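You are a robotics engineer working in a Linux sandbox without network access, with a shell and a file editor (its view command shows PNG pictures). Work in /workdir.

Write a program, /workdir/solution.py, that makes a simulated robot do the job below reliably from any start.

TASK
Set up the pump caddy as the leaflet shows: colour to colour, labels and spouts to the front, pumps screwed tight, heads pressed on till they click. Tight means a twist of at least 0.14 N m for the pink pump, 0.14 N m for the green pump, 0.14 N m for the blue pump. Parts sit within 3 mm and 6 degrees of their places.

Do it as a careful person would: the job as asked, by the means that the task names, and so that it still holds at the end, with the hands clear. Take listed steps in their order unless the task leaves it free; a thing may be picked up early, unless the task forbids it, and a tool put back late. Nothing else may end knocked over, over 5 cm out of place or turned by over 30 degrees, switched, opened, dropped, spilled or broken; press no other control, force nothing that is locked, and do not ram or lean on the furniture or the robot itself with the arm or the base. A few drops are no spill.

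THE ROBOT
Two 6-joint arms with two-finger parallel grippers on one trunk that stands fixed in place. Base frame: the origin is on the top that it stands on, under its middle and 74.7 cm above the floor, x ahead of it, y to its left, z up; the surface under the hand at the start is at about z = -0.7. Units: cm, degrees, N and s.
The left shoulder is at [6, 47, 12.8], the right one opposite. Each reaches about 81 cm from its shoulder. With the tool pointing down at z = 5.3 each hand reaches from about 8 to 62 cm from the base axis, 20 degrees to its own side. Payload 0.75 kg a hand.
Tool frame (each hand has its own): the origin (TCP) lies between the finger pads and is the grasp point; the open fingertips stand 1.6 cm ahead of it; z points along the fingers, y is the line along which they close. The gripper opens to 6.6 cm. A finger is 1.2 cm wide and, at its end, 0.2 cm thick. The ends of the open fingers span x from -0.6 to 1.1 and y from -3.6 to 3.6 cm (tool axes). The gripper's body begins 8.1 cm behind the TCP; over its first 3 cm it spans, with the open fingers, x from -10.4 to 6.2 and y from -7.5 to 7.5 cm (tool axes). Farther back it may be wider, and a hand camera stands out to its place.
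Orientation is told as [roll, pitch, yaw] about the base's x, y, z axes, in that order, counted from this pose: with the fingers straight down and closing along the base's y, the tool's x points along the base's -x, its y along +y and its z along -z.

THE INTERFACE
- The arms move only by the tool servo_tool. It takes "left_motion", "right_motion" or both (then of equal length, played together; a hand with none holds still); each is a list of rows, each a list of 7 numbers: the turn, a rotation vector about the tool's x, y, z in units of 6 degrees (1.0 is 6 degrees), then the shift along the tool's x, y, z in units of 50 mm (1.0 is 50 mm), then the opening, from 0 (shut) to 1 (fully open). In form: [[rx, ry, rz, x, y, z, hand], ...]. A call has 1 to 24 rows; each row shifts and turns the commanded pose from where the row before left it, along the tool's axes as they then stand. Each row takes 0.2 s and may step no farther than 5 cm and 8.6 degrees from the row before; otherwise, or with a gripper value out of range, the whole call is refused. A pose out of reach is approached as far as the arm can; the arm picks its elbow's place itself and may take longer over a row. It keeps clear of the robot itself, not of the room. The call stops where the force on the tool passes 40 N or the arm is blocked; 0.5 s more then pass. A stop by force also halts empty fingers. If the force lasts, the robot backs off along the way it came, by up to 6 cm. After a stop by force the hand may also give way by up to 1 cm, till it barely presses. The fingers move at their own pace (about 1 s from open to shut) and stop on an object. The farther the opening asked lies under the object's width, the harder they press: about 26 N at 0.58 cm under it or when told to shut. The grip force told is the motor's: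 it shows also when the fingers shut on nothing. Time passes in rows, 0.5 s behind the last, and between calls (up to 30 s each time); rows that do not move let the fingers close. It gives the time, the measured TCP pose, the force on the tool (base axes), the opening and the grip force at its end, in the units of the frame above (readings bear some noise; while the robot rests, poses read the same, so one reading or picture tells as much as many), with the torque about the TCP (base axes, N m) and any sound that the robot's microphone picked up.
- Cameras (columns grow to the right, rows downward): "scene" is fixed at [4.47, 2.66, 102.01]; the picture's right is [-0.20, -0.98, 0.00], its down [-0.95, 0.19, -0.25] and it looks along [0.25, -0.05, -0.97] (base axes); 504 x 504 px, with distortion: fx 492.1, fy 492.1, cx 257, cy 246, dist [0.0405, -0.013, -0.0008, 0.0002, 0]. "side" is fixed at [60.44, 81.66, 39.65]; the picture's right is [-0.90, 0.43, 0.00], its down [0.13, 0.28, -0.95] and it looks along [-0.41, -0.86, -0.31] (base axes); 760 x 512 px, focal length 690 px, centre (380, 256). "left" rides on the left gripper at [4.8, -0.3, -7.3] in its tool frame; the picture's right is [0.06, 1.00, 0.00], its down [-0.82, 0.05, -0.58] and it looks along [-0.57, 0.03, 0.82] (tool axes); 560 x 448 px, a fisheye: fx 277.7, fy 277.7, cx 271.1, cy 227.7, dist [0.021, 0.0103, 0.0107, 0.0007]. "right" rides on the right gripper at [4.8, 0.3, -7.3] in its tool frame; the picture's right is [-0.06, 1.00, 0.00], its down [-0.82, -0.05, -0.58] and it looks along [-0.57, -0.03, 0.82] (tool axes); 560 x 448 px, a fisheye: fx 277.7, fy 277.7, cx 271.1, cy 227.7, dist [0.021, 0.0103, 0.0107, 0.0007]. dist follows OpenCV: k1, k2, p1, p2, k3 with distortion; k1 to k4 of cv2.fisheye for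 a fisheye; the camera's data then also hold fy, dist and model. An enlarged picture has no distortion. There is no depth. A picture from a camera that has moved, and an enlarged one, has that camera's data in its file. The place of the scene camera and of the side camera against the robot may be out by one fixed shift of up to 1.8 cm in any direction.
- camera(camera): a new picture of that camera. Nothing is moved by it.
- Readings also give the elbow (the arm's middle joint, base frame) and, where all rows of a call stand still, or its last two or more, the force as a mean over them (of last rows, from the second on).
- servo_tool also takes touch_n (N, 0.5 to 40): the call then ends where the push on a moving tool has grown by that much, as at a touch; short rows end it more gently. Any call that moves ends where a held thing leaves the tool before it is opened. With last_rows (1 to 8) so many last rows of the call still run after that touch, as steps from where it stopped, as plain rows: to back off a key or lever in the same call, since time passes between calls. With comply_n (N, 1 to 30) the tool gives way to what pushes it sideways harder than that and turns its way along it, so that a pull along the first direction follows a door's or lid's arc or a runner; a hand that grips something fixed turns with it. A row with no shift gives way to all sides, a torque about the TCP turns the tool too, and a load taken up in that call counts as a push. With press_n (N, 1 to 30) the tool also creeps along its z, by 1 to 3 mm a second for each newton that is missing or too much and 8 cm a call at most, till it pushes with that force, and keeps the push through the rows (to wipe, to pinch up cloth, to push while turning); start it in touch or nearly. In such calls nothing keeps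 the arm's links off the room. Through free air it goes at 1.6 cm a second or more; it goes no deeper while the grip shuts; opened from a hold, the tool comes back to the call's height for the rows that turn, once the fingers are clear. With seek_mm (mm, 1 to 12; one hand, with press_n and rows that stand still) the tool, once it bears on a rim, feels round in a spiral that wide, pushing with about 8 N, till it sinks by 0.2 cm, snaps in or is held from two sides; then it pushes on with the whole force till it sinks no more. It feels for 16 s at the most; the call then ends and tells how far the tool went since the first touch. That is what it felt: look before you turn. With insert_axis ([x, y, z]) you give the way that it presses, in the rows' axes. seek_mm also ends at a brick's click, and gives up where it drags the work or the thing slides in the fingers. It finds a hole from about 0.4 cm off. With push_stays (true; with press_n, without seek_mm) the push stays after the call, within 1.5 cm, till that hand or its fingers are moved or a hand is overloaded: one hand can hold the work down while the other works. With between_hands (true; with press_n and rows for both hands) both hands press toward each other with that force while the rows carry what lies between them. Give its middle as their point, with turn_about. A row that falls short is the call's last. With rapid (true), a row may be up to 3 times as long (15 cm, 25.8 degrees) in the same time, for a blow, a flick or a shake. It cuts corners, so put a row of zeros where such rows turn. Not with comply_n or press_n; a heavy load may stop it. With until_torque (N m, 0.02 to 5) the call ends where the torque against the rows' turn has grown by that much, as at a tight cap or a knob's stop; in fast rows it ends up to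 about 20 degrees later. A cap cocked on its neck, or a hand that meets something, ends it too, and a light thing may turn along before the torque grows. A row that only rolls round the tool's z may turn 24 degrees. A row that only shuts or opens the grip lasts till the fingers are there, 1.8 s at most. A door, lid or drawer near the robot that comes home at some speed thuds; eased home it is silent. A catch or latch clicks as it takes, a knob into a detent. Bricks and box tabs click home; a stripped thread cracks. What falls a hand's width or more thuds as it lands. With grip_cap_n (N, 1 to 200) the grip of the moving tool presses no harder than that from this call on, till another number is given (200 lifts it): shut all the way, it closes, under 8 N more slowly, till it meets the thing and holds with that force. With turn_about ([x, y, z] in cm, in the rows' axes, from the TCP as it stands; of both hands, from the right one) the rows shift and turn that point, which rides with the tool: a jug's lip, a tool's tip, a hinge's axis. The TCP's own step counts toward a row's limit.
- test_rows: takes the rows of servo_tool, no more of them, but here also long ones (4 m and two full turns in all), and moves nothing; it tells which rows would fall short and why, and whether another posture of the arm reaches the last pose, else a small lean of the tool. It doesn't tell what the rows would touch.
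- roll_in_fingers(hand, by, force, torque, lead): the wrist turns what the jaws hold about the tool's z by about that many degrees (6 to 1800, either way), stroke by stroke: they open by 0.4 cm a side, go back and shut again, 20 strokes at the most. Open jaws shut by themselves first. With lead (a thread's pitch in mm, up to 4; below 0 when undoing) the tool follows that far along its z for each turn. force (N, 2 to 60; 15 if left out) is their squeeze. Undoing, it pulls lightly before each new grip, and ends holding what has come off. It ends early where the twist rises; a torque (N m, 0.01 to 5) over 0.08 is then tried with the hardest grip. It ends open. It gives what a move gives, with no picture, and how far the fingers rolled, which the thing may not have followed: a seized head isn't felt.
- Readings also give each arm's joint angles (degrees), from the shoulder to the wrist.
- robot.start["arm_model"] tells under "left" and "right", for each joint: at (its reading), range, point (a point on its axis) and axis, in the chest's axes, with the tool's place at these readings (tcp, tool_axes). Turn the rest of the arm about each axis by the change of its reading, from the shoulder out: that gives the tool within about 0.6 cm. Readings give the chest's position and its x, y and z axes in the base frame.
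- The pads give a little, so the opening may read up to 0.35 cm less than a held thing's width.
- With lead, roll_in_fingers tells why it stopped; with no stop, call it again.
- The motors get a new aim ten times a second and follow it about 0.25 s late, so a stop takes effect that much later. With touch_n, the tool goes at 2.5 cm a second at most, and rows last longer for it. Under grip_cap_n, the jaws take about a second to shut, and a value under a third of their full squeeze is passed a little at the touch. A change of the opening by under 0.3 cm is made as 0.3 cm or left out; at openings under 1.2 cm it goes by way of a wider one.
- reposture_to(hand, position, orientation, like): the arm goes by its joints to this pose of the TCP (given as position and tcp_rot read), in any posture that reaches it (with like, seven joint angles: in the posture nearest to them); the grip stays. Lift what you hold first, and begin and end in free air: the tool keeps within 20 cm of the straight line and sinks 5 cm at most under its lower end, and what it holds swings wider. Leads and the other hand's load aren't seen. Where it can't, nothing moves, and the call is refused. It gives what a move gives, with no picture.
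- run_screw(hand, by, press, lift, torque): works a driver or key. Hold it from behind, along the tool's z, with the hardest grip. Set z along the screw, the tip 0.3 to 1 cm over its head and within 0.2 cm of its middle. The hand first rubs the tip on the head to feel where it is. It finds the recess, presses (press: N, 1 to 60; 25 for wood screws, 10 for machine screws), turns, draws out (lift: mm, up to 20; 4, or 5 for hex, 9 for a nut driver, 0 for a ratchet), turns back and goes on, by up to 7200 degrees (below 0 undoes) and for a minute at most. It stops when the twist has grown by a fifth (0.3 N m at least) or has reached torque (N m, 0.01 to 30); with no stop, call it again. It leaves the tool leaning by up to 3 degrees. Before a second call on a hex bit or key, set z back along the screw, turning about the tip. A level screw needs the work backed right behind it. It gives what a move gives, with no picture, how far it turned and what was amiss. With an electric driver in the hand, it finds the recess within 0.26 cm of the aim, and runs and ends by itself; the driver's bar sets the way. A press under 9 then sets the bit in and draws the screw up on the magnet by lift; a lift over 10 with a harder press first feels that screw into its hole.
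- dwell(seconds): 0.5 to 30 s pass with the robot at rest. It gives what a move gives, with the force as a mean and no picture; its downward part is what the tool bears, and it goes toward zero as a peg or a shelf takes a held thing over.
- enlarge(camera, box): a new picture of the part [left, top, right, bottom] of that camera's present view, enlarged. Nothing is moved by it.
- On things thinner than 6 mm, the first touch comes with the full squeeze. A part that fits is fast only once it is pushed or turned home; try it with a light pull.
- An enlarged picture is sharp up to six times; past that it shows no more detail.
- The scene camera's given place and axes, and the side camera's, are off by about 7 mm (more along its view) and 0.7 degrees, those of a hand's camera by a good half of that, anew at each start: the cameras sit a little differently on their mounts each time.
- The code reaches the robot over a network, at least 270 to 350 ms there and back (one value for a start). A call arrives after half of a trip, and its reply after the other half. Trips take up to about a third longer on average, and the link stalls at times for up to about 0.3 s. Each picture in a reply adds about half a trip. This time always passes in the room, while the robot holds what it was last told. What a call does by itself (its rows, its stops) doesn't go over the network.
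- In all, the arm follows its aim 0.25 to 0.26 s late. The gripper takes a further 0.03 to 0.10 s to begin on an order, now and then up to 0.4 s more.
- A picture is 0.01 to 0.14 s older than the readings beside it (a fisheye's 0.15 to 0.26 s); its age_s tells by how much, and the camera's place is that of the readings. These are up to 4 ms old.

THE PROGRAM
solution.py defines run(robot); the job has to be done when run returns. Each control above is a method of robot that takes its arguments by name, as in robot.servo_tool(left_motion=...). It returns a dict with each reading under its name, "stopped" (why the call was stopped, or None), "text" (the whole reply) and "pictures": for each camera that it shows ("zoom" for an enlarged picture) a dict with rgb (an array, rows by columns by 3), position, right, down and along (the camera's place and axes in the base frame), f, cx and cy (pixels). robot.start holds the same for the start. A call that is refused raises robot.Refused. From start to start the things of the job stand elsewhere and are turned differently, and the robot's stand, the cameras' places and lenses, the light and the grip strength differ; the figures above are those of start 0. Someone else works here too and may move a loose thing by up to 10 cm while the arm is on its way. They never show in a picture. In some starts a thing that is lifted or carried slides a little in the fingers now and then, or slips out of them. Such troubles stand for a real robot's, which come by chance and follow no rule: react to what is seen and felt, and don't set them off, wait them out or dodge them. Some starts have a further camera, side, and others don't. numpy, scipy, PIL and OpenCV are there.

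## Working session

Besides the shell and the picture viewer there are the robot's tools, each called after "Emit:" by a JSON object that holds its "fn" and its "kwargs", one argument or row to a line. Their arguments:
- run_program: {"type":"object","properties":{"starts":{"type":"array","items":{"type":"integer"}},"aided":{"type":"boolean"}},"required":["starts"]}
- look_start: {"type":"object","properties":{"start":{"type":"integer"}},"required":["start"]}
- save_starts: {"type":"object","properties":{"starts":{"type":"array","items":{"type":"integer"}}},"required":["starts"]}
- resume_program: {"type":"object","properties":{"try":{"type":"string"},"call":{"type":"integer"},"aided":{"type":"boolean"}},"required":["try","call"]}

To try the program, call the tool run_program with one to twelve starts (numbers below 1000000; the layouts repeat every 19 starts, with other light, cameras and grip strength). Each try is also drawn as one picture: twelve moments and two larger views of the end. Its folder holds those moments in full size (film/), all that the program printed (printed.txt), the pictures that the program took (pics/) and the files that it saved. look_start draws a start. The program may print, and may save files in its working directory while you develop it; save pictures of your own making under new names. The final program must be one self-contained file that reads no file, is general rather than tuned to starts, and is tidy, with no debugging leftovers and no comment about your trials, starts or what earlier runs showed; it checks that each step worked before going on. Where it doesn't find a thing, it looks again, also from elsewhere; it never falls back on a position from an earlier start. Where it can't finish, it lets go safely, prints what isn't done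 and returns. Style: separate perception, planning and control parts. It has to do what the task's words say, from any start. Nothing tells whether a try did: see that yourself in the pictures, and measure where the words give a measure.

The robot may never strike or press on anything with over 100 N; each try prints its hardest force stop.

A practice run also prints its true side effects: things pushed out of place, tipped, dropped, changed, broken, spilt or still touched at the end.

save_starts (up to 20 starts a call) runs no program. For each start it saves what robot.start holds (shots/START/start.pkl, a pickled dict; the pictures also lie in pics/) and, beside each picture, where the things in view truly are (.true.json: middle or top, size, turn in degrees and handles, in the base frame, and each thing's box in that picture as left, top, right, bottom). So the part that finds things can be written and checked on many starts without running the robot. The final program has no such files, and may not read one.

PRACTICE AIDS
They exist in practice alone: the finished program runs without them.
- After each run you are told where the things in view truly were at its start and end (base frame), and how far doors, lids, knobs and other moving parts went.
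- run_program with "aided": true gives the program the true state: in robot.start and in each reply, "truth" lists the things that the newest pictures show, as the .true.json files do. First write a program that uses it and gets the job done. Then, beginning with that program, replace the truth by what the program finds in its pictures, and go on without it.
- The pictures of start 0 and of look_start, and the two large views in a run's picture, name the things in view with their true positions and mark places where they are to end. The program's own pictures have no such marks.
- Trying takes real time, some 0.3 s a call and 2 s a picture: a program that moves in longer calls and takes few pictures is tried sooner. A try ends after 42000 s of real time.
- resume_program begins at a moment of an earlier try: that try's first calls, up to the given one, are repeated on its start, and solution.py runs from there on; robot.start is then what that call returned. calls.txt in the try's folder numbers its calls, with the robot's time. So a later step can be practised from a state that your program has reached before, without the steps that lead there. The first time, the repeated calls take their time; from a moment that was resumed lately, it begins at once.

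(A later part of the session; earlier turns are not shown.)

```bash
cd /workdir && cat src/70_task*
```

```text
# ======================================================================================
# The job: getting about and looking
# ======================================================================================

class Station:
    """The arms and the cameras at the work place."""

    SEARCH_POINTS = ((0, 0), (18, 4), (-18, 4), (0, 14), (0, -13), (-34, 6), (33, 4), (20, -12), (-20, -12))

    def __init__(self, robot):
        self.robot = robot
        self.arms = [Arm(robot, side) for side in SIDES]
        self.scene = SceneCamera(robot)
        self.world, self.eyes = None, {}

    def go(self, arm, goal, margin=2.0):
        """Brings an arm to a posture, with the other arm out of the way."""
        if goal is None:
            raise Trouble(f"the {arm.side} arm cannot reach there")
        for other in self.arms:
            if other is not arm and goal is not PARKED:
                self.park(other)
        route = plan_route(arm, self.world, goal, margin)
        if route is None:
            raise Trouble(f"the {arm.side} arm has no free way")
        arm.travel(route)
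        arm.correction = np.eye(4)

    def park(self, *arms):
        for arm in arms:
            if not is_parked(arm):
                self.go(arm, PARKED)
                arm.forget_aim()  # a stop of the other arm changes this one's aim too

    def survey(self):
        self.park(*self.arms)
        self.scene.survey()

    def prepare(self):
        for arm in self.arms:
            arm.travel([PARKED])
        self.world = self.scene.find_caddy() or self.scene.find_caddy()
        if self.world is None:
            raise Trouble("the caddy is not to be seen")
        self.scene.survey()
        for arm in self.arms:
            arm.calibration = Calibration(arm.kinematics, self.world.base, arm.told_mount)
            self.eyes[arm] = HandCamera(self.robot, arm, self.world)
            self.calibrate(arm)
            self.world.base = arm.calibration.base
        self.survey()

    def calibrate(self, arm):
        """Looks at the caddy from postures as unlike as may be, to learn how the arm's readings err."""
        eye, used, good = self.eyes[arm], [], 0
        while good < 6 and len(used) < 10:
            first = good == 0
            slopes, distance, margin = ((15, 30), 27, 3.9) if first else ((10, 28, 45, 60), 21, 2.5)
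            views = plan_views([arm], self.world, CADDY_SIZE * Z, slopes, distance, margin)
            if not views:
                break
            view = max(views, key=lambda v: min([np.linalg.norm(v.posture - q) for q in used] + [90]) - 30 * v.cost)
            used.append(view.posture)
            self.go(arm, view.posture, margin - 0.4)
            picture = eye.shoot()
            if not arm.calibration.mount_sightings:
                eye.fix_mount()
            if eye.first_fix() if first else eye.fix_hand():
                good += 1
                eye.white = picture.white if eye.white is None else eye.white
        log("calib", arm.calibration.values[:12], arm.calibration.values[12:18], arm.calibration.values[18:])
        if good < 2:
            raise Trouble(f"the {arm.side} hand's camera does not make out the caddy")

    def look(self, arm):
        if arm.held and not arm.grips_load:
            raise Trouble(f"the {arm.held.name} has slipped from the fingers")
        self.eyes[arm].look()
        return self.eyes[arm]

    def look_round(self, target, slopes, distance, count, gain=lambda eye: 1.0):
        """Looks at a point from one place after another. Yields the camera that has looked."""
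        taken = []
        while len(taken) < count:
            view = best_view(plan_views(self.arms, self.world, target, slopes, distance), gain, taken)
            if view is None:
                return
            taken.append(view)
            view.arm.opening = FULL_OPENING
            self.go(view.arm, view.posture)
            yield self.look(view.arm)

    def examine(self, part):
        """Looks at a part from close by until two views agree on how it lies. If none do, it is lost."""
        for eye in self.look_round(part.last_seen, (15, 35), 21, 3):
            found = eye.search(part)
            log("examine", part.name, None if found is None else (found[:3, 3], found[2, :3]))
            if found is not None:
                agreed = abs(apply(found, part.shape.vertices) - apply(part.pose, part.shape.vertices)).max() < 0.9
                if not agreed:
                    part.lose()
                part.note(found)
                if isinstance(part, Bottle):
                    eye.read_label(part)
                if agreed:
                    return
        part.lose()

    def search(self, part):
        """Finds a part with the hand cameras: where it is thought to be, near its last place, all over the work top."""
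        if part.seated:
            self.inspect([part])
        elif part.pose is not None:
            self.examine(part)
        points = sorted(self.SEARCH_POINTS, key=lambda point: np.linalg.norm(point - part.last_seen[:2]))
        for point, count in [(part.last_seen[:2], 3)] + [(point, 1) for point in points]:
            for eye in self.look_round(np.r_[point, 4], (20, 45), 23, count) if part.pose is None else ():
                found = eye.search(part)
                if found is not None:
                    part.note(found)
                    self.examine(part)
                if part.pose is not None:
                    break
        if part.pose is None:
            raise Trouble(f"the {part.name} is not to be found")

    def take_stock(self, part):
        """After a mishap with a part: looks whether the other things have stayed in their places, and finds it."""
        self.survey()
        others = [other for other in self.world.parts
                  if other.seated and other.host is self.world.caddy and other is not part]
        if others:
            self.inspect(others)
        if part.host_in_place:
            self.search(part)

    def find_label(self, bottle):
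        """Looks at the sides of a standing bottle until it is known which one bears the label."""
        for eye in self.look_round(apply(bottle.pose, LABEL_HEIGHT * Z), (40, 52, 64), 20, 5,
                                   lambda point: bottle.shows_to(point, self.world.things(bottle))):
            eye.sight(bottle, bottle.pose)
            eye.read_label(bottle)
            if bottle.label_known:
                return

    def inspect(self, parts):
        """Looks at parts in the caddy; at those that do not show well or do not seem right, from elsewhere too."""
        doubted, unseen = list(parts), set(parts)

        def shown(part, point):
            return part.shows_to(point, self.world.things(part))

        middle = np.mean([part.last_seen for part in parts], axis=0)
        for eye in self.look_round(middle, (28, 45), 22, 3, lambda point: sum(shown(part, point) for part in doubted)):
            for part in list(doubted):
                found = eye.locate(part, part.pose, 0.13, 2.5)
                if found is not None:
                    part.note(found)
                    unseen.discard(part)
                    if isinstance(part, Bottle):
                        eye.read_label(part)
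                    if part.done and shown(part, eye.picture.pose[:3, 3]) > 0.5:
                        doubted.remove(part)
                log("inspect", part.name, found is not None, part.done, part in doubted, None if found is None else (found[:3, 3], "%.1f" % (yaw_of(found) / DEG)))
            if not doubted:
                break
        for part in unseen:
            part.lose()


# ======================================================================================
# The job: handling the parts
# ======================================================================================

class Fitter:
    """Takes the parts to their seats and fastens them there."""

    NUDGES = 0.15 * np.array([[0, 0, 0], [0, 0, 0], X, -X, Y, -Y])  # where to aim, try by try, at an opening
    WOUND_BACK, WOUND_ON, WRIST_END = -150.0, 138.0, 164.0  # the wrist's roll in screwing, degrees
    SHAKE = 14.0  # degrees by which the open hand rolls to and fro to come free of a part
    TWIST_RISE = 0.09  # N m
    TWIST_FREE, TWIST_TIGHT, TWIST_FULL = 0.12, 0.2, 0.25  # N m as read, with about 0.05 of the wrist's own friction
    # Forces (N) on a head, each with how high it has to stand to be pressed so hard once it has clicked.
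    CLICK_STEPS = ((14, 0.04), (18, 0.04), (22, 0.04), (26, 0.12), (30, math.inf), (35, math.inf))

    def __init__(self, station):
        self.station, self.arms, self.world = station, station.arms, station.world
        self.tried = collections.defaultdict(collections.Counter)  # for each part, how often each arm and grip was used
        self.setbacks = collections.Counter()  # how often each thing has gone wrong with each part

    # ---- taking and leaving

    def close_in(self, arm, part, grip, place):
        """Brings the open fingers round a resting part, looking on the way. Gives the part's pose."""
        arm.opening = opening_for(part, grip)
        self.station.go(arm, arm.solve(stand_off(arm, place @ grip.tool, part.approach)))
        place = self.station.look(arm).sight(part, place)
        arm.move(stand_off(arm, place @ grip.tool, part.approach - 1.5))
        place = self.station.look(arm).sight(part, place)
        lag = arm.push(backed(place @ grip.tool, 0.9))
        if lag > 0.7 or arm.push(place @ grip.tool) > max(0.45, lag + 0.3):
            raise Trouble(f"the fingers met something on their way to the {part.name}")
        arm.settle(place @ grip.tool, shift=0.1, turn=1.0 * DEG, tries=3)
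        return place

    def shut(self, arm, part, grip):
        arm.grip = grip
        arm.set_opening(0.0)
        log("gripped", part.name, arm.width, arm.reply[arm.side + "_grip_force"])
        if not arm.grips_load:
            raise Trouble(f"the fingers did not close on the {part.name}")

    def came_along(self, arm, part, tool):
        """Looks whether a part has moved with the hand since the tool was in that pose."""
        eye = self.station.look(arm)
        along = arm.tool @ inverse(tool) @ part.pose
        found = eye.locate(part, along)
        log("along?", part.name, None if found is None else (found - along)[:3, 3])
        return found is not None and np.linalg.norm((found - along)[:3, 3]) < 0.7

    def lift_off(self, arm, height):
        """Lifts the load, unless it lifts its bottle too. Tells whether it came free."""
        part, tool = arm.held, arm.tool
        if isinstance(part.host, Part) and part.over_seat(arm.load):
            arm.move(shifted(tool, 1.6 * Z))
            if self.came_along(arm, part.hosts[-2], tool):
                arm.push(tool)
                part.caught = True
                return False
        arm.move(shifted(tool, Z * height))
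        return True

    def take(self, part, leg):
        arm = leg.arm
        place = self.close_in(arm, part, leg.grip, leg.start)
        self.shut(arm, part, leg.grip)
        tool = arm.tool
        arm.held, arm.hold, part.seated = part, inverse(tool) @ place, False
        self.station.look(arm)
        if not self.lift_off(arm, part.lift(place)):
            raise Trouble(f"the {part.name} holds on to its bottle")
        if leg.grip.pinch and not self.came_along(arm, part, tool):
            raise Trouble(f"the {part.name} has not come with the fingers")

    def draw_back(self, arm, part):
        """Draws the open hand back from a part, and makes sure that the part does not come along on a finger."""
        tool = arm.tool
        clear = stand_off(arm, tool, part.approach)
        for shake in (part.clings, True, True):
            for way in (1, -1) if shake else ():
                arm.roll(way * math.copysign(self.SHAKE, self.WOUND_ON - arm.solve(tool) @ arm.kinematics.roll))
            arm.move(blend(tool, clear, 1.6 / part.approach))
            if not self.came_along(arm, part, tool):
                break
            log("CLINGS", part.name)
            arm.push(tool)
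        arm.move(clear)

    def let_go(self, arm):
        """Opens the fingers, draws back and looks how the part has come to rest."""
        part = arm.held
        arm.relax()
        part.pose, arm.held = arm.load, None
        arm.set_opening(opening_for(part, arm.grip))
        self.draw_back(arm, part)
        self.station.look(arm).sight(part, part.pose)

    @staticmethod
    def over(arm, end, height):
        """The tool's pose that holds the load so high over a pose."""
        return shifted(end, Z * height) @ inverse(arm.hold)

    def hover(self, arm, end, height, leading=0.0):
        """Holds the load right over its goal, most exactly at the height `leading` on its axis."""
        target = self.over(arm, end, height)
        arm.move(target)
        reach = np.linalg.norm(arm.held.shape.vertices[:, :2], axis=1).max()
        arm.settle(target, apply(arm.hold, Z * leading), turn=np.array([0.7 * DEG, 0.7 * DEG, 0.04 / reach]))

    def set_down(self, arm, end):
        """Leaves the load in a resting pose."""
        lift = arm.held.lift(end)
        self.station.go(arm, arm.solve(self.over(arm, end, lift + 0.8)))
        self.station.look(arm)
        self.hover(arm, end, lift - 0.8)
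        for height in (0.5, 0.0, -0.4, -0.8):
            if arm.push(self.over(arm, end, height)) > 0.25 + max(height, 0):
                break
        self.let_go(arm)

    # ---- putting in

    @staticmethod
    def bear_down(arm, part, target, force, point):
        """Presses a part down and listens for a head's click. Tells why the arm stopped, if it did."""
        stopped = arm.press(target, force, point)
        if arm.clicked and isinstance(part, Head):
            part.caught = True
        return stopped

    def sink(self, arm, end, height):
        """Lowers the load to a height over its goal, pressing if it sticks. Tells whether it got there."""
        part, target = arm.held, self.over(arm, end, height)
        arm.push(target)
        for share in (0.4, 1.0):
            if arm.tool[2, 3] - target[2, 3] > 0.15 + 0.15 * share:
                self.bear_down(arm, part, target, share * part.seating_force, apply(arm.hold, part.middle))
        log("sunk to", arm.load[:3, 3] - end[:3, 3], "of %.2f" % height)
        return part.caught or arm.tool[2, 3] - target[2, 3] < 0.33

    def enter(self, arm, end, gate):
        """Brings the load into the opening that it meets at this height. Gives the pose of the seat as found."""
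        part = arm.held
        leading = part.shape.vertices[:, 2].min() + part.gates[0] - gate
        for tries, nudge in enumerate(self.NUDGES):
            if tries and not self.lift_off(arm, 1.0):
                return end
            goal = shifted(end, nudge)
            arm.move(self.over(arm, goal, gate + 1.0))
            self.station.look(arm)
            self.hover(arm, goal, gate + 0.35, leading)
            if self.sink(arm, goal, gate - part.lead_in):
                return goal
        raise Trouble(f"the {part.name} does not go in")

    def insert(self, arm, end):
        """Puts the load in its seat."""
        part = arm.held
        turn, above = inverse(part.seat) @ end, self.over(arm, end, part.lift(end))
        if isinstance(part, Head):  # from right above, it would hide the stem
            above = shifted(above, 4 * above[:3, 1] * np.sign(above[:3, 1] @ (arm.shoulder - above[:3, 3])))
        self.station.go(arm, arm.solve(above))
        eye = self.station.look(arm)
        if eye.misses_caddy:
            raise Trouble("the caddy is not where it was")
        if isinstance(part.host, Part):
            found = eye.locate(part.host, part.host.pose, 0.1, 1.0)
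            if found is not None:
                offset = np.clip((found - part.host.pose)[:3, 3], -0.2, 0.2)
                part.host.pose = shifted(part.host.pose, offset * [1, 1, 0])
        end = part.seat @ turn
        for gate in part.gates:
            goal = self.enter(arm, end, gate)
        if isinstance(part, Head) and not arm.grip.lean:  # leaning, the wrist is too soft to press straight
            self.click_held(arm, goal)
        else:
            self.sink(arm, goal, part.proud - 0.1)
        self.let_go(arm)
        log("inserted", part.name, part.seated, part.fastened, part.pose[:3, 3])
        if not part.seated:
            raise Trouble(f"the {part.name} does not sit right")

    # ---- fastening

    def click(self, arm, head, home):
        """Presses a head ever harder until it has been heard to click and is down. `home` is the tool's pose then."""
        point, before = apply(inverse(home), head.seat[:3, 3]), math.inf
        for force, gap in self.CLICK_STEPS:
            short = arm.tool[2, 3] - home[2, 3]
            is_down = head.caught and (short < gap or before - short < 0.08)
            if is_down or short < -0.45 or self.bear_down(arm, head, home, force, point):
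                break
            before = short
        head.fastened = head.caught

    def click_held(self, arm, end):
        """Presses the held head on. It stays on its stem, also where the fingers slide down it."""
        head = arm.held
        self.click(arm, head, self.over(arm, end, 0.0))
        arm.hold = inverse(arm.tool) @ shifted(head.seat, Z * (0.0 if head.caught else head.proud))

    def click_from_above(self, arm, head, grip):
        """Presses on a head's top with the tips of the shut fingers."""
        home = head.seat @ pose(grip.tool[:3, :3], Z * HEAD_HEIGHT) @ pose(position=[-0.2, 0, -FINGERTIP])
        arm.set_opening(0.0)
        arm.move(shifted(home, Z * (head.proud + 0.8)))
        arm.settle(shifted(home, Z * (head.proud + 0.8)), shift=0.1, turn=1.0 * DEG, tries=3)
        arm.push(shifted(home, Z * head.proud / 2))
        self.click(arm, head, home)
        arm.move(stand_off(arm, head.seat @ grip.tool, head.approach))
        arm.set_opening(FULL_OPENING)
        self.station.look(arm).sight(head, head.seat if head.caught else head.pose)

    def press_on(self, head):
        """Grips a head on its stem from above, turns its spout to the front and presses it home."""
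        arm, grip = plan_on_seat(self.arms, self.world, head, head.pressing_grips)
        place = self.close_in(arm, head, grip, head.pose)
        self.shut(arm, head, grip)
        arm.held, arm.hold = head, inverse(arm.tool) @ place
        arm.push(self.over(arm, head.seat, head.height_over_seat))
        self.click_held(arm, head.seat)
        self.let_go(arm)
        if head.seated and not head.fastened:
            self.click_from_above(arm, head, grip)
            head.fastened = head.caught = head.caught or head.seated and head.height_over_seat < 0.2

    def stroke(self, arm, snug):
        """Turns the gripped collar on until it is tight or the wrist is at its end. Gives the greatest twist."""
        if not snug:
            arm.press(arm.tool, 2.5, np.zeros(3))
            stopped = arm.roll(self.WOUND_ON - arm.rolled, 12.0, until_torque=self.TWIST_RISE)
            log("stroke to %.0f twist %.2f" % (arm.rolled, arm.twist), arm.tool[:3, 3], arm.reply[arm.side + "_contact_force"], arm.width)
            if not stopped and arm.twist < self.TWIST_FREE:
                return arm.twist
        start, width, twists = arm.tool[:3, 3], arm.width, [0.0]
        while len(twists) < 12 and max(twists) < self.TWIST_FULL and arm.rolled < self.WRIST_END:
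            arm.roll(4.0)
            twists.append(arm.twist)
            log("  slice %.0f twist %.2f" % (arm.rolled, arm.twist), arm.tool[:3, 3] - start, arm.reply[arm.side + "_contact_force"], arm.width)
            slipping = np.linalg.norm(arm.tool[:3, 3] - start) > 0.25 or arm.width < width - 0.06
            if slipping or len(twists) > 4 and max(twists) < self.TWIST_FREE:
                break
        return max(twists)

    def tighten(self, pump):
        """Screws a pump down until it holds the twist in two grips running and its collar is at the shoulder."""
        arm, grip = plan_on_seat(self.arms, self.world, pump, pump.twisting_grips, self.WOUND_BACK)
        place = self.close_in(arm, pump, grip, pump.pose)
        yaw, held_twist = yaw_of(place), False
        for _ in range(12):
            begin = arm.rolled
            self.shut(arm, pump, grip)
            pump.twist = self.stroke(arm, held_twist)
            tight, turned = pump.twist >= self.TWIST_TIGHT, arm.rolled - begin
            arm.relax()
            arm.set_opening(opening_for(pump, grip))
            arm.roll(-turned)
            arm.reposture(arm.q)
            place = level_pose(*self.station.look(arm).sight(pump, place)[:3, 3], yaw)
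            log("STROKE turned %.0f tight %s height %.2f" % (turned, tight, pump.height_over_seat), place[:3, 3], truth_of(pump))
            pump.caught = pump.height_over_seat < pump.proud + 0.2
            pump.fastened = tight and held_twist and turned < 40 and pump.height_over_seat < 0.3
            if pump.fastened or not pump.seated:
                break
            held_twist = tight
            arm.settle(place @ grip.tool, shift=0.08, turn=np.array([0.7, 0.7, 5]) * DEG, tries=4)
        self.draw_back(arm, pump)

    # ---- one part from where it lies to done

    def advance(self, part):
        """Does the next thing that the part needs."""
        if isinstance(part, Bottle) and part.upright and not part.label_known:
            self.station.find_label(part)
        if not (part.seated or part.caught):
            leg = GripPlanner(self.arms, self.world, part).plan(self.tried[part])
            log("LEG", part.name, leg.arm.side, "lean", leg.grip.lean, "at", leg.grip.point, "cost %.2f" % leg.cost, leg.final, leg.end[:3, 3])
            self.tried[part][leg.arm, leg.grip] += 1
            self.take(part, leg)
            (self.insert if leg.final else self.set_down)(leg.arm, leg.end)
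        if (part.seated or part.caught) and not part.done:
            (self.tighten if isinstance(part, Pump) else self.press_on)(part)

    def free_hand(self, arm):
        """After a mishap: puts back what the hand still holds, and draws the hand clear."""
        part = arm.held
        if part and arm.grips_load and not part.caught:
            with contextlib.suppress(Trouble):
                height = part.lift(arm.load) - (arm.load - part.seat)[2, 3] if part.over_seat(arm.load) else 0.0
                if height <= 0 or self.lift_off(arm, height):
                    self.set_down(arm, part.pose)
        if arm.held:
            if arm.grips_load and not part.caught:
                self.lower_to_rest(arm)
            part.pose, arm.held = arm.load, None
            if not part.caught:
                part.lose()
        if not is_parked(arm):
            arm.relax()
            arm.set_opening(min(arm.width + 1.0, FULL_OPENING))
            for target in (backed(arm.tool, 4), backed(arm.tool, 2), shifted(arm.tool, 2 * Z)):
                with contextlib.suppress(Trouble):
                    arm.move(target)
                    break

    @staticmethod
    def lower_to_rest(arm):
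        """Lowers the load onto whatever is under it."""
        with contextlib.suppress(Trouble):
            while apply(arm.load, arm.held.shape.vertices)[:, 2].min() > -BOARD_THICKNESS:
                if arm.push(shifted(arm.tool, -Z)) > 0.7:
                    break

    def install(self, part, attempts=10):
        """Works on a part until it is done, or the same thing has gone wrong again and again."""
        unsure = False
        for _ in range(attempts):
            try:
                if unsure or part.pose is None:
                    self.station.take_stock(part)
                if part.host_in_place and not part.done:
                    self.advance(part)
                if part.done or not part.host_in_place:
                    return
                unsure = False
            except Trouble as trouble:
                print(f"Setback: {trouble}.")
                log("TROUBLE", part.name, trouble)
                for arm in self.arms:
                    self.free_hand(arm)
                self.setbacks[part, str(trouble)] += 1
                if self.setbacks[part, str(trouble)] > 2:
                    return
                unsure = True


def assemble(station):
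    """Takes the leaflet's steps in their order, and goes on only when a step has worked."""
    fitter, steps = Fitter(station), station.world.steps
    rounds = [0] * len(steps)
    while True:
        step = next((k for k, parts in enumerate(steps) if not all(part.done for part in parts)), None)
        if step is None or rounds[step] == 3:
            return
        rounds[step] += 1
        for part in far_seats_first(steps[step]):
            if not part.done:
                fitter.install(part)
        if all(part.done for part in steps[step]):
            station.inspect(steps[step])


def report(world):
    left = [part.name for part in world.parts if not part.done] if world else ["everything"]
    if left:
        print(f"Not done: {', '.join(left)}.")
    else:
        twists = ", ".join(f"{pump.colour} {pump.twist:.2f}" for pump in world.pumps)
        print(f"The pump caddy is set up. Twist read on the pumps: {twists} N m.")


def run(robot):
    station = Station(robot)
    try:
        station.prepare()
        assemble(station)
        station.park(*station.arms)
    except Trouble as trouble:
        print(f"Stopped: {trouble}.")
    report(station.world)
```

View /workdir/v/a.png

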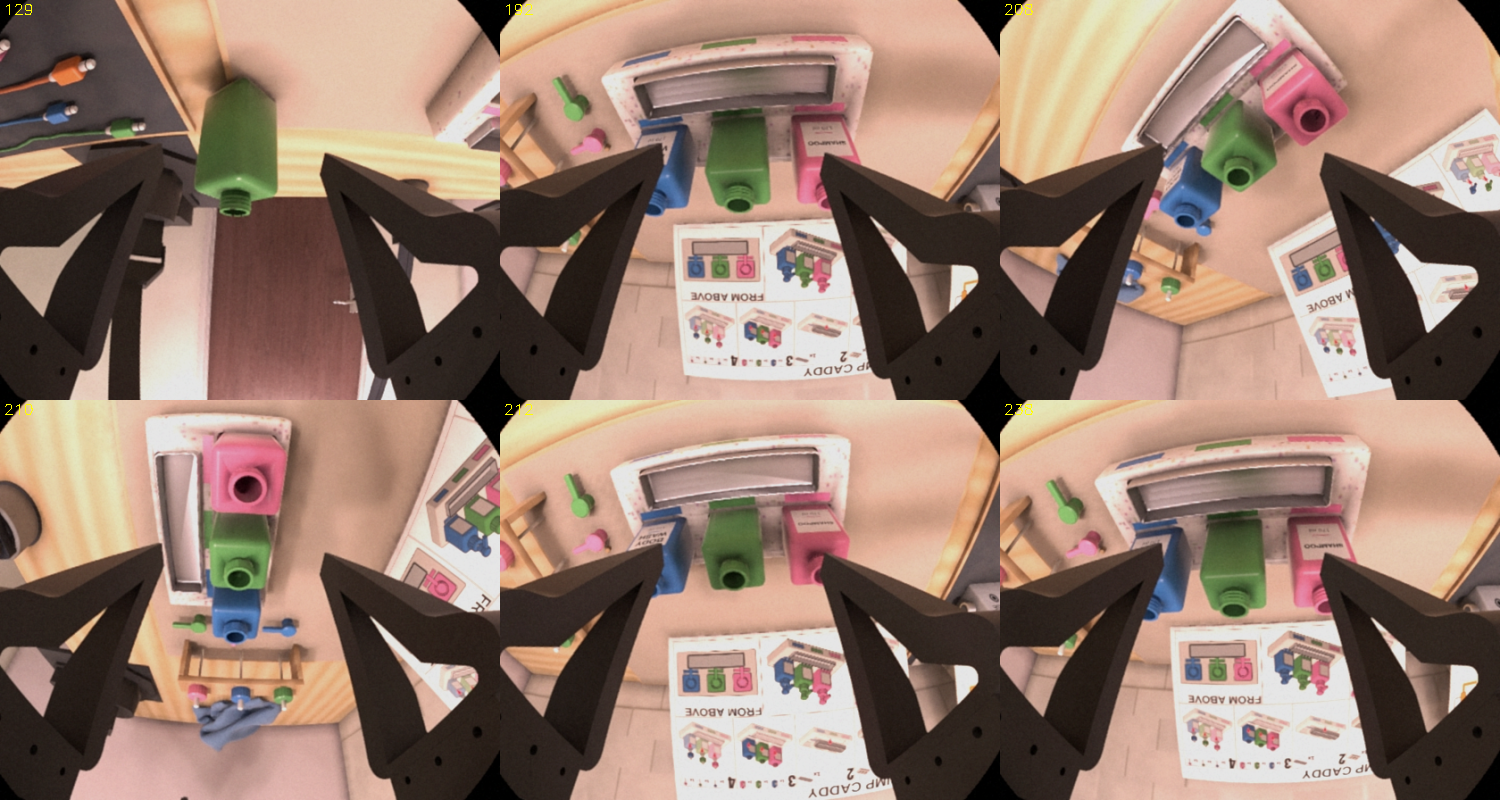

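```bash
cd /workdir && cat dev/kv.py && cat dev/rec.py && ls runs | wc -l && ls runs/*/kept.pkl | wc -l && ls runs/040_start479 | head -30 && du -sh runs
```

```text
# usage: kv.py RUN cols height crop(0/1) call[,call..]|name  -> v/a.png
from dv import *
def load(run):
    d=glob.glob(f'/workdir/runs/{run}*')[0]
    return sum((pickle.load(open(f,'rb')) for f in sorted(glob.glob(d+'/log*.pkl'))),[]),pickle.load(open(d+'/kept.pkl','rb'))
def pic(L,e):
    data=list(L[e['call']][2]['pictures'].values())[0]; p=Picture(data,e['white']); p.pose=e['pose']; return p
def overlay(L,es,k=2,crop=False,marks=True):
    p=pic(L,es[-1]); im=cv2.resize(bgr(p),None,fx=k,fy=k,interpolation=cv2.INTER_CUBIC)
    for e in es if marks else ():
        for x,y,m,s in e['marks']: cv2.circle(im,(int((x+.5)*k*16-8),int((y+.5)*k*16-8)),8*k,(0,255,0) if abs(m)<1.3 and s>.25 else (0,0,255) if s>.25 else (255,0,255),-1,cv2.LINE_AA,4)
    m=es[-1]['marks']
    if crop and len(m):
        c=(m[:,:2].min(0)+m[:,:2].max(0))/2*k; r=int((np.ptp(m[:,:2],axis=0).max()/2+15)*k); x,y=c.astype(int)
        im=cv2.copyMakeBorder(im,r,r,r,r,0)[y:y+2*r,x:x+2*r]
    return im
if __name__=='__main__':
    run,cols,h,crop,sel=sys.argv[1:6]; L,K=load(run)
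    if sel[0].isdigit(): calls=[int(c) for c in sel.split(',')]
    else: calls=sorted({e['call'] for e in K if sel in e['things'][0][0]})
    ims=[]; calls=[max(k for k in range(c+1) if L[k][2].get('pictures')) for c in calls]
    for c in calls:
        es=[e for e in K if e['call']==c]
        ims.append(overlay(L,es,3 if int(crop) else 2,int(crop)) if es else np.ascontiguousarray(list(L[c][2]['pictures'].values())[0]['rgb'][...,::-1]))
    sheet(ims,'/workdir/v/a.png',int(cols),int(h),[str(c) for c in calls])

import pickle,traceback
class Rec:
    def __init__(s,robot): s.r=robot; s.start=robot.start; s.Refused=robot.Refused; s.log=[('start',{},dict(robot.start))]; s.truth={}; s.note(robot.start); s.t=0; globals()['REC']=s
    def note(s,o):
        for t in o.get('truth') or []: s.truth[t['name']]=t
        s.t=o.get('time_s',getattr(s,'__dict__').get('t',0))
    def __getattr__(s,n):
        def f(**k):
            try: o=getattr(s.r,n)(**k)
            except s.Refused as e: log('REFUSED',n,str(e)[:200]); raise
            s.log.append((n,k,dict(o))); s.note(o)
            if o.get('heard'): log('HEARD',o['heard'])
            return o
        return f
    def save(s):
        chunk,size,k=[],0,0
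        for e in s.log+[None]:
            if e is None or size>30e6: pickle.dump(chunk,open('log%02d.pkl'%k,'wb')); chunk,size,k=[],0,k+1
            if e is not None: chunk.append(e); size+=sum(p['rgb'].nbytes for p in (e[2].get('pictures') or {}).values())+6000
        pickle.dump(KEPT,open('kept.pkl','wb'))
np.set_printoptions(precision=2,suppress=True,linewidth=190,floatmode='fixed',sign=' ')
def rpy2R(rpy): return Rotation.from_euler('xyz',rpy,degrees=True).as_matrix()@FINGERS_DOWN
def fmt(tw): return str(tw/np.r_[1,1,1,DEG,DEG,DEG])
KEPT=[]; REC=None; LOGFILE=open('log.txt','w')
def log(*a):
    print('[%d %.0f]'%(len(REC.log)-1,REC.t) if REC else '',*a,file=LOGFILE,flush=True)
def truth_of(part):
    n={'pink bottle':'pink shampoo bottle','green bottle':'green conditioner bottle','blue bottle':'blue body wash bottle','trough':'drip trough'}.get(part.name) or part.name.replace('head','pump head')
    t=REC.truth.get(n); return t and (t['centre'],t['yaw'],t['tilt'])
def keep_picture(p,fit):
    marks=[]
    for thing,points,normals,targets,sure,trust in fit.matches:
        marks.append(np.c_[p.project(apply(thing.pose,points)),fit.misses(thing,points,normals,targets),sure])
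    KEPT.append(dict(call=len(REC.log)-1 if REC else 0,told=p.told,pose=p.pose,white=p.white,marks=np.vstack(marks) if marks else np.zeros((0,4)),things=[(t.name,t.pose,t.seen) for t in fit.things],
        priors=[(n,pr,c) for (n,_,c),pr in zip(fit.free,fit.priors)]))
_run=run
def run(robot):
    rb=Rec(robot)
    try: _run(rb)
    except Exception: log(traceback.format_exc()); print(traceback.format_exc()[-600:])
    finally: log('END'); rb.save()
215
156
calls.txt
film
film.png
kept.pkl
log.txt
log00.pkl
log01.pkl
log02.pkl
log03.pkl
log04.pkl
pics
printed.txt
solution.py
12G	runs
```

```bash
cd /workdir && sed -n 140,291p src/30_vision*; cat src/32_search*
```

```text
    lines = [(s.outline(local_eye), s, s) for s in thing.shape.solids if s.edge]
    lines += [(m.points, m, None) for m in thing.shape.marks if unit(local_eye - m.middle) @ m.normal > 0.15]
    found = []
    for line, source, solid in lines:
        line = np.vstack([line, line[:1]])
        corners = picture.project(apply(thing.pose, line))
        run = np.r_[0, np.cumsum(np.minimum(np.linalg.norm(np.diff(corners, axis=0), axis=1), 600) + 1e-6)]
        stops = np.linspace(0, run[-1], int(np.clip(run[-1] / spacing, 12, 160)), endpoint=False) + spacing / 3
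        points, before, after = (np.stack([np.interp((stops + d) % run[-1], run, line[:, k]) for k in range(3)], -1)
                                 for d in (0, -1.0, 1.0))
        world = apply(thing.pose, points)
        pixels = picture.project(world)
        along = unit(picture.project(apply(thing.pose, after)) - picture.project(apply(thing.pose, before)))
        normals = along[:, ::-1] * [1, -1]
        inward = picture.project(apply(thing.pose, points + 0.02 * (source.middle - points))) - pixels
        normals *= -source.way * np.sign((normals * inward).sum(1))[:, None]
        keep = picture.shows(pixels, 5)
        if keep.any():
            keep[keep] = ~hidden(eye, world[keep], things, thing, solid, source.edge if solid else None)
        if keep.any():
            found.append((points[keep], normals[keep], source.edge, source.weight))
    return found


def find_edges(picture, pixels, normals, look, reach):
    """Searches across each expected edge. Gives how far off the edge lies (pixels) and how sure that is."""
    steps = np.arange(-math.ceil(reach) - 3.5, math.ceil(reach) + 3.51, 0.5)
    grid = pixels[:, None] + steps[None, :, None] * normals[:, None]
    side = normals[:, None, ::-1] * [1, -1]
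    rgb = sum(picture.sample(picture.rgb, grid + k * side) for k in (-1, 0, 1)) / 3

    def at(profile, offset):
        return profile[:, 6 + offset:profile.shape[1] - 6 + offset]

    def flanks(profile):
        return sum(at(profile, -k) for k in (3, 4, 5, 6)) / 4, sum(at(profile, k) for k in (3, 4, 5, 6)) / 4

    slope = np.linalg.norm(at(rgb, 2) + at(rgb, 1) - at(rgb, -1) - at(rgb, -2), axis=-1) / 2
    inner, outer = flanks(rgb.mean(-1))
    plain = ramp(slope / (inner + outer + 0.1), 0.03, 0.12)
    if picture.fisheye:
        plain *= ramp(outer, 0.15, 0.25)
    if look in COLOURS:
        fits = ramp(np.subtract(*flanks(picture.sample(picture.mask(look), grid))), 0.3, 0.8) * ramp(slope, 0.01, 0.05)
    elif look == "any":
        fits = plain
    else:
        fits = ramp((inner - outer) / (inner + outer + 0.1) * (1 if look == "light" else -1), 0.015, 0.08)
        if picture.fisheye and look != "dark":  # the lighter side is no part of the black hand
            fits *= ramp(np.maximum(inner, outer), 0.2, 0.3)
    if reach < 3 and look not in ("dark", "black"):
        fits = np.maximum(fits, 0.5 * plain)  # gloss and shade can spoil an edge's look
    peak = (slope[:, 1:-1] >= slope[:, :-2]) & (slope[:, 1:-1] > slope[:, 2:])
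    places = steps[7:-7]
    merit = peak * (fits * np.sqrt(slope))[:, 1:-1] * np.exp(-0.7 * (places / reach) ** 2)
    rows, best = np.arange(len(pixels)), merit.argmax(1)
    left, middle, right = (slope[rows, best + k] for k in range(3))
    offsets = places[best] + 0.25 * (left - right) / np.minimum(left - 2 * middle + right, -1e-9)
    sure = np.where(merit[rows, best] > 0, fits[rows, best + 1], 0.0)
    return np.where(sure > 0, offsets, 0.0), sure


class Fit:
    """Adjusts the camera's pose and the poses of the uncertain things until their edges lie on the picture's.

    `camera_spread` is the covariance of the camera's pose, None if that is fixed; `riders` move with the
    camera and only hide things.
    Afterwards `poses`, `spreads`, `expected` (how many of a thing's edge points should show), `count` (how many
    were met), `support` (their share) and `met` (which) hold the outcome by the things' names. The camera's
    spread is under "camera".
    """

    EDGE_NOISE = 1.0  # pixels; generous, since neighbouring samples err alike
    LEAST_REACH = 2.2

    def __init__(self, picture, things, camera_spread=None, riders=(), spacing=5.0):
        self.picture, self.spacing = picture, spacing
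        self.riders = [t.at(seen=False) for t in riders]
        self.things = [t.at(t.pose, t.spread, t.seen) for t in things] + self.riders
        self.free = [("camera", picture, camera_spread)] if camera_spread is not None else []
        self.free += [(t.name, t, t.spread) for t in self.things if t.spread is not None]
        self.priors = [owner.pose for _, owner, _ in self.free]
        self.slots = {name: slice(6 * k, 6 * k + 6) for k, (name, _, _) in enumerate(self.free)}
        self.weight = self.prior_weight = np.linalg.inv(block_diag(*[covariance for _, _, covariance in self.free]))
        self.match(self.LEAST_REACH)
        widest = np.clip(2.5 * self.blur(), 4.0, 60.0)
        for reach in np.geomspace(widest, self.LEAST_REACH, 2 + int(math.log(widest / self.LEAST_REACH, 1.7))):
            self.match(reach)
            for share in (0.6, 0.35, 0.25):
                self.adjust(max(share * reach, 0.6))
        self.report()

    def match(self, reach):
        self.matches = []
        for thing in self.things:
            edges = expected_edges(self.picture, thing, self.things, self.spacing) if thing.seen else []
            for points, normals, look, weight in edges:
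                pixels = self.picture.project(apply(thing.pose, points))
                offsets, sure = find_edges(self.picture, pixels, normals, look, reach)
                self.matches.append((thing, points, normals, (pixels * normals).sum(1) + offsets, sure, weight))

    def misses(self, thing, points, normals, targets):
        return targets - (self.picture.project(apply(thing.pose, points)) * normals).sum(1)

    def rates(self, thing, points, normals):
        """How far each edge point moves across its edge for each unknown."""
        world = apply(thing.pose, points)
        stepped = world[None] + np.vstack([np.zeros(3), 1e-3 * np.eye(3)])[:, None]
        across = (self.picture.project(stepped) * normals).sum(-1)
        gradient = (across[1:] - across[0]).T / 1e-3
        J = np.zeros((len(points), len(self.weight)))
        if "camera" in self.slots:
            J[:, self.slots["camera"]] = -np.c_[gradient, np.cross(world - self.picture.pose[:3, 3], gradient)]
        if thing.name in self.slots:
            J[:, self.slots[thing.name]] = np.c_[gradient, np.cross(world - thing.pose[:3, 3], gradient)]
        return J

    def blur(self):
        """How many pixels the edges may lie from where they are expected."""
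        if not self.matches:
            return 0.0
        J = np.vstack([self.rates(*match[:3]) for match in self.matches])
        return math.sqrt((J @ np.linalg.inv(self.prior_weight) * J).sum(1).mean())

    def adjust(self, tolerance):
        weight = self.prior_weight.copy()
        pull = weight @ np.concatenate([twist_between(owner.pose, prior)
                                        for (_, owner, _), prior in zip(self.free, self.priors)])
        for thing, points, normals, targets, sure, trust in self.matches:
            J, miss = self.rates(thing, points, normals), self.misses(thing, points, normals, targets)
            w = sure * trust / (1 + (miss / tolerance) ** 2) ** 2 / max(self.EDGE_NOISE, tolerance) ** 2
            weight += J.T @ (J * w[:, None])
            pull += J.T @ (miss * w)
        step, camera = np.linalg.solve(weight, pull), self.picture.pose
        for name, owner, _ in self.free:
            owner.pose = nudged(owner.pose, step[self.slots[name]])
        for rider in self.riders:
            rider.pose = self.picture.pose @ inverse(camera) @ rider.pose
        self.weight = weight

    def report(self):
        covariance = np.linalg.inv(self.weight)
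        self.spreads = {name: covariance[s, s] for name, s in self.slots.items()}
        self.poses = {t.name: t.pose for t in self.things}
        self.count, self.expected = (dict.fromkeys(self.poses, 0.0) for _ in range(2))
        self.met = dict.fromkeys(self.poses, np.zeros((0, 3)))
        for thing, points, normals, targets, sure, trust in self.matches:
            good = (abs(self.misses(thing, points, normals, targets)) < 1.3) & (sure > 0.25)
            self.met[thing.name] = np.vstack([self.met[thing.name], points[good]])
            self.count[thing.name] += trust * good.sum()
            self.expected[thing.name] += trust * len(good)
        self.support = {name: count / max(self.expected[name], 1.0) for name, count in self.count.items()}


# ======================================================================================
# Perception: searching a picture for the caddy and the parts
# ======================================================================================

def blobs(layer):
    """The pixels of each connected patch of a layer."""
    _, labels, boxes, _ = cv2.connectedComponentsWithStats((layer > 0.4).astype(np.uint8))
    return [np.argwhere(labels[y:y + h, x:x + w] == k)[:, ::-1] + [x, y]
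            for k, (x, y, w, h, area) in enumerate(boxes) if k and area >= 6]


def caddy_guesses(picture, robot_at, bleached=False):
    """Poses that the caddy may have, facing the robot, each with its colours' order: three colour strips in a row.

    With `bleached`, one of them need not show, as in a glaring light.
    """
    strips = []
    for colour in COLOURS:
        strips.append([])
        for pixels in blobs(picture.mask(colour)):
            points = picture.on_level(pixels[::1 + len(pixels) // 400], CADDY_SIZE[2])
            sizes, ways = np.linalg.eigh(np.cov(points[:, :2].T))
            width, length = np.sqrt(12 * np.maximum(sizes, 0))
            if 2.0 < length < 7.0 and width < 0.5 * length:
                strips[-1].append((points.mean(0), ways[:, 1], colour))
    trios, guesses = list(itertools.product(*strips)), []
    for k, colour in enumerate(COLOURS) if bleached else ():
        trios += [(a, b, (a[0] + share * (b[0] - a[0]), a[1], colour))
                  for a, b in itertools.product(strips[k - 1], strips[k - 2]) for share in (-1, 0.5, 2)]
    for trio in trios:
        middle = np.mean([point for point, _, _ in trio], axis=0)
        right = unit(np.cross(middle - robot_at, Z))
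        trio = sorted(trio, key=lambda strip: strip[0] @ right)
        span = trio[2][0] - trio[0][0]
        fault = (abs(np.linalg.norm(span) / (2 * POCKET_PITCH) - 1) / 0.2 + np.linalg.norm(trio[1][0] - middle) / 0.8
                 + max(1 - abs(way @ unit(span[:2])) for _, way, _ in trio) / 0.1)
        if fault < 2:
            place = level_pose(*middle[:2], 0, heading(span)) @ level_pose(0, -STRIP_Y, 0)
            guesses.append((fault, place, [colour for _, _, colour in trio]))
    return [guess[1:] for guess in sorted(guesses, key=lambda guess: guess[0])]


def paint(picture, place, solids, corner, size, scale):
    """The solids' silhouette, in a window of the picture that begins at `corner` and is scaled."""
    canvas = np.zeros((size[1], size[0]), np.uint8)
    for solid in solids:
        pixels = (picture.project(apply(place, solid.vertices)) + 0.5) * scale - 0.5 - corner
        hull = cv2.convexHull(np.round(np.clip(pixels, -9000, 9000) * 16).astype(np.int32))
        cv2.fillConvexPoly(canvas, hull, 255, cv2.LINE_8, 4)
    return canvas.astype(np.float32) / 255


def board_warmth(picture, things):
    """The warmth of the work board where the things leave it bare; if it does not show, that of the whole picture."""
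    points = box_corners(np.arange(-28, 29, 2), np.arange(BOARD_FRONT + 2, LEAFLET_FOOT, 2), (0,))
    pixels = picture.project(points[~hidden(picture.pose[:3, 3], points, things)])
    pixels = pixels[picture.shows(pixels)]
    return np.median(picture.sample(picture.warmth, pixels) if len(pixels) > 20 else picture.warmth)


Match = collections.namedtuple("Match", "score place")


def best_first(matches):
    return sorted(matches, key=lambda match: -match.score)


class Search:
    """Compares a part's silhouette with the pixels of its colour. A perfect match scores 1."""

    PIXELS_PER_CM, RIM = 6.0, 0.7

    def __init__(self, picture, part, world, riders=()):
        self.picture, self.part, self.world = picture, part, world
        distance = picture.pose[2, 3]
        self.scale = min(self.PIXELS_PER_CM * distance / picture.f[0], 2.0)
        self.rim = max(2, round(self.RIM * self.scale * picture.f[0] / distance))
        others = [*world.things(part, world.rack), *riders]
        own = self.scaled(picture.mask(part.colour) if part.colour else picture.greyness(board_warmth(picture, others)))
        size = own.shape[::-1]
        taken, covered = np.zeros_like(own), np.zeros_like(own)
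        for other in others:
            alike = not part.colour or other.colour == part.colour
            silhouette = paint(picture, other.pose, other.shape.solids, 0, size, self.scale)
            layer = taken if alike else covered
            if alike or isinstance(other, Part):
                np.maximum(layer, cv2.dilate(silhouette, np.ones((3, 3))), out=layer)
        self.own = own * (1 - taken)
        if not part.colour:  # on the caddy or in a glare, bare metal shows only as a change
            still_bare = cv2.resize(picture.still_bare, size, interpolation=cv2.INTER_AREA)
            self.own = np.maximum(self.own * (1 - still_bare), self.scaled(picture.arrived))
        self.inside = np.maximum(self.own, 0.55 * np.maximum(covered, taken * own))

    def scaled(self, layer):
        """The layer at the search's scale, with the holes in its patches filled."""
        layer = cv2.resize(layer, None, fx=self.scale, fy=self.scale, interpolation=cv2.INTER_AREA)
        outlines = cv2.findContours((layer > 0.4).astype(np.uint8), cv2.RETR_CCOMP, cv2.CHAIN_APPROX_SIMPLE)
        for outline, links in zip(outlines[0], outlines[1][0] if outlines[0] else []):
            if links[3] >= 0 and cv2.contourArea(outline) < 60 * Search.PIXELS_PER_CM ** 2:
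                cv2.drawContours(layer, [outline], 0, 1.0, cv2.FILLED)
        return layer

    @staticmethod
    def window(layer, corner, size):
        shift = np.array([[1, 0, -corner[0]], [0, 1, -corner[1]]], np.float32)
        return cv2.warpAffine(layer, shift, (int(size[0]), int(size[1])), flags=cv2.INTER_NEAREST)

    def match(self, place, play):
        """The best score within `play` scaled pixels of this pose, and the pose shifted to there."""
        picture, body = self.picture, self.part.body
        pixels = picture.project(apply(place, np.vstack([s.vertices for s in body]))) * self.scale
        corner = np.floor(pixels.min(0)).astype(int) - self.rim - 1
        size = np.ceil(pixels.max(0)).astype(int) + self.rim + 2 - corner
        if size.max() > 600:
            return Match(0.0, place)
        shape = paint(picture, place, body, corner, size, self.scale)
        rim = cv2.dilate(shape, cv2.getStructuringElement(cv2.MORPH_ELLIPSE, (2 * self.rim + 1,) * 2)) - shape
        inside, around = (cv2.matchTemplate(self.window(layer, corner - play, size + 2 * play), template, cv2.TM_CCORR)
                          for layer, template in ((self.inside, shape), (self.own, rim)))
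        _, score, _, best = cv2.minMaxLoc((inside - 0.8 * around) / max(shape.sum(), 1.0))
        middle = apply(place, self.part.middle)
        moved = picture.on_level(picture.project(middle) + (np.array(best) - play) / self.scale, middle[2])
        return Match(score, shifted(place, moved - middle))

    def trials(self, pixel, up, ground, play):
        """The matches of the part turned every way, as it rests on that ground and shows about this pixel."""
        part = self.part
        x, y, _ = self.picture.on_level(pixel, apply(part.resting(up, 0, 0, 0, ground), part.middle)[2])
        period = part.period if abs(up[2]) == 1 else part.FULL_TURN
        return [self.match(part.resting(up, yaw, x, y, ground), play)
                for yaw in np.arange(0, max(period, 0.1), 15 * DEG)]

    def polish(self, place, twists):
        """The best match after trying each twist about the part's middle either way."""
        best = self.match(place, 3)
        for twist in twists:
            middle = best.place @ pose(position=self.part.middle)
            tried = [self.match(nudged(middle, way * twist) @ pose(position=-self.part.middle), 3) for way in (-1, 1)]
            best = best_first([best] + tried)[0]
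        return best

    def candidates(self):
        """The usual resting poses that explain a patch of the part's colour, best first."""
        part, found = self.part, []
        for pixels, up in itertools.product(blobs(self.own), part.ups):
            centre = (pixels.mean(0) + 0.5) / self.scale - 0.5
            x, y, _ = self.picture.on_level(centre, apply(part.resting(up, 0, 0, 0, 0), part.middle)[2])
            if len(pixels) < (1.0 if part.colour else 3.0) * (self.rim / self.RIM) ** 2 or not in_work_area(x, y - 6):
                continue
            tried = self.trials(centre, up, self.world.surface(x, y), np.minimum(np.ptp(pixels, axis=0) // 2 + 2, 60))
            fitting = [match for match in tried
                       if match.score > 0.3 and in_work_area(*apply(match.place, part.middle)[:2])]
            found += [self.polish(match.place, [np.r_[0, 0, 0, Z * step * DEG] for step in (6, 2.5)])
                      for match in best_first(fitting)[:1]]
        return best_first(found)

    def askew(self, middle):
        """Poses of any kind that explain the pixels about a point, best first."""
        pixel, levels = self.picture.project(middle), {self.world.surface(*middle[:2]), ground_level(*middle[:2])}
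        tried = [match for up in self.part.all_ups for level in levels
                 for match in self.trials(pixel, up, level, 4 * self.rim)]
        nearer = unit(self.picture.pose[:3, 3] - middle)
        twists = np.vstack([np.r_[nearer, 0, 0, 0], np.c_[np.zeros((3, 3)), np.eye(3) * 8 * DEG]])
        return best_first([self.polish(match.place, np.vstack([twists, twists / 2]))
                           for match in best_first(tried)[:30]])
```

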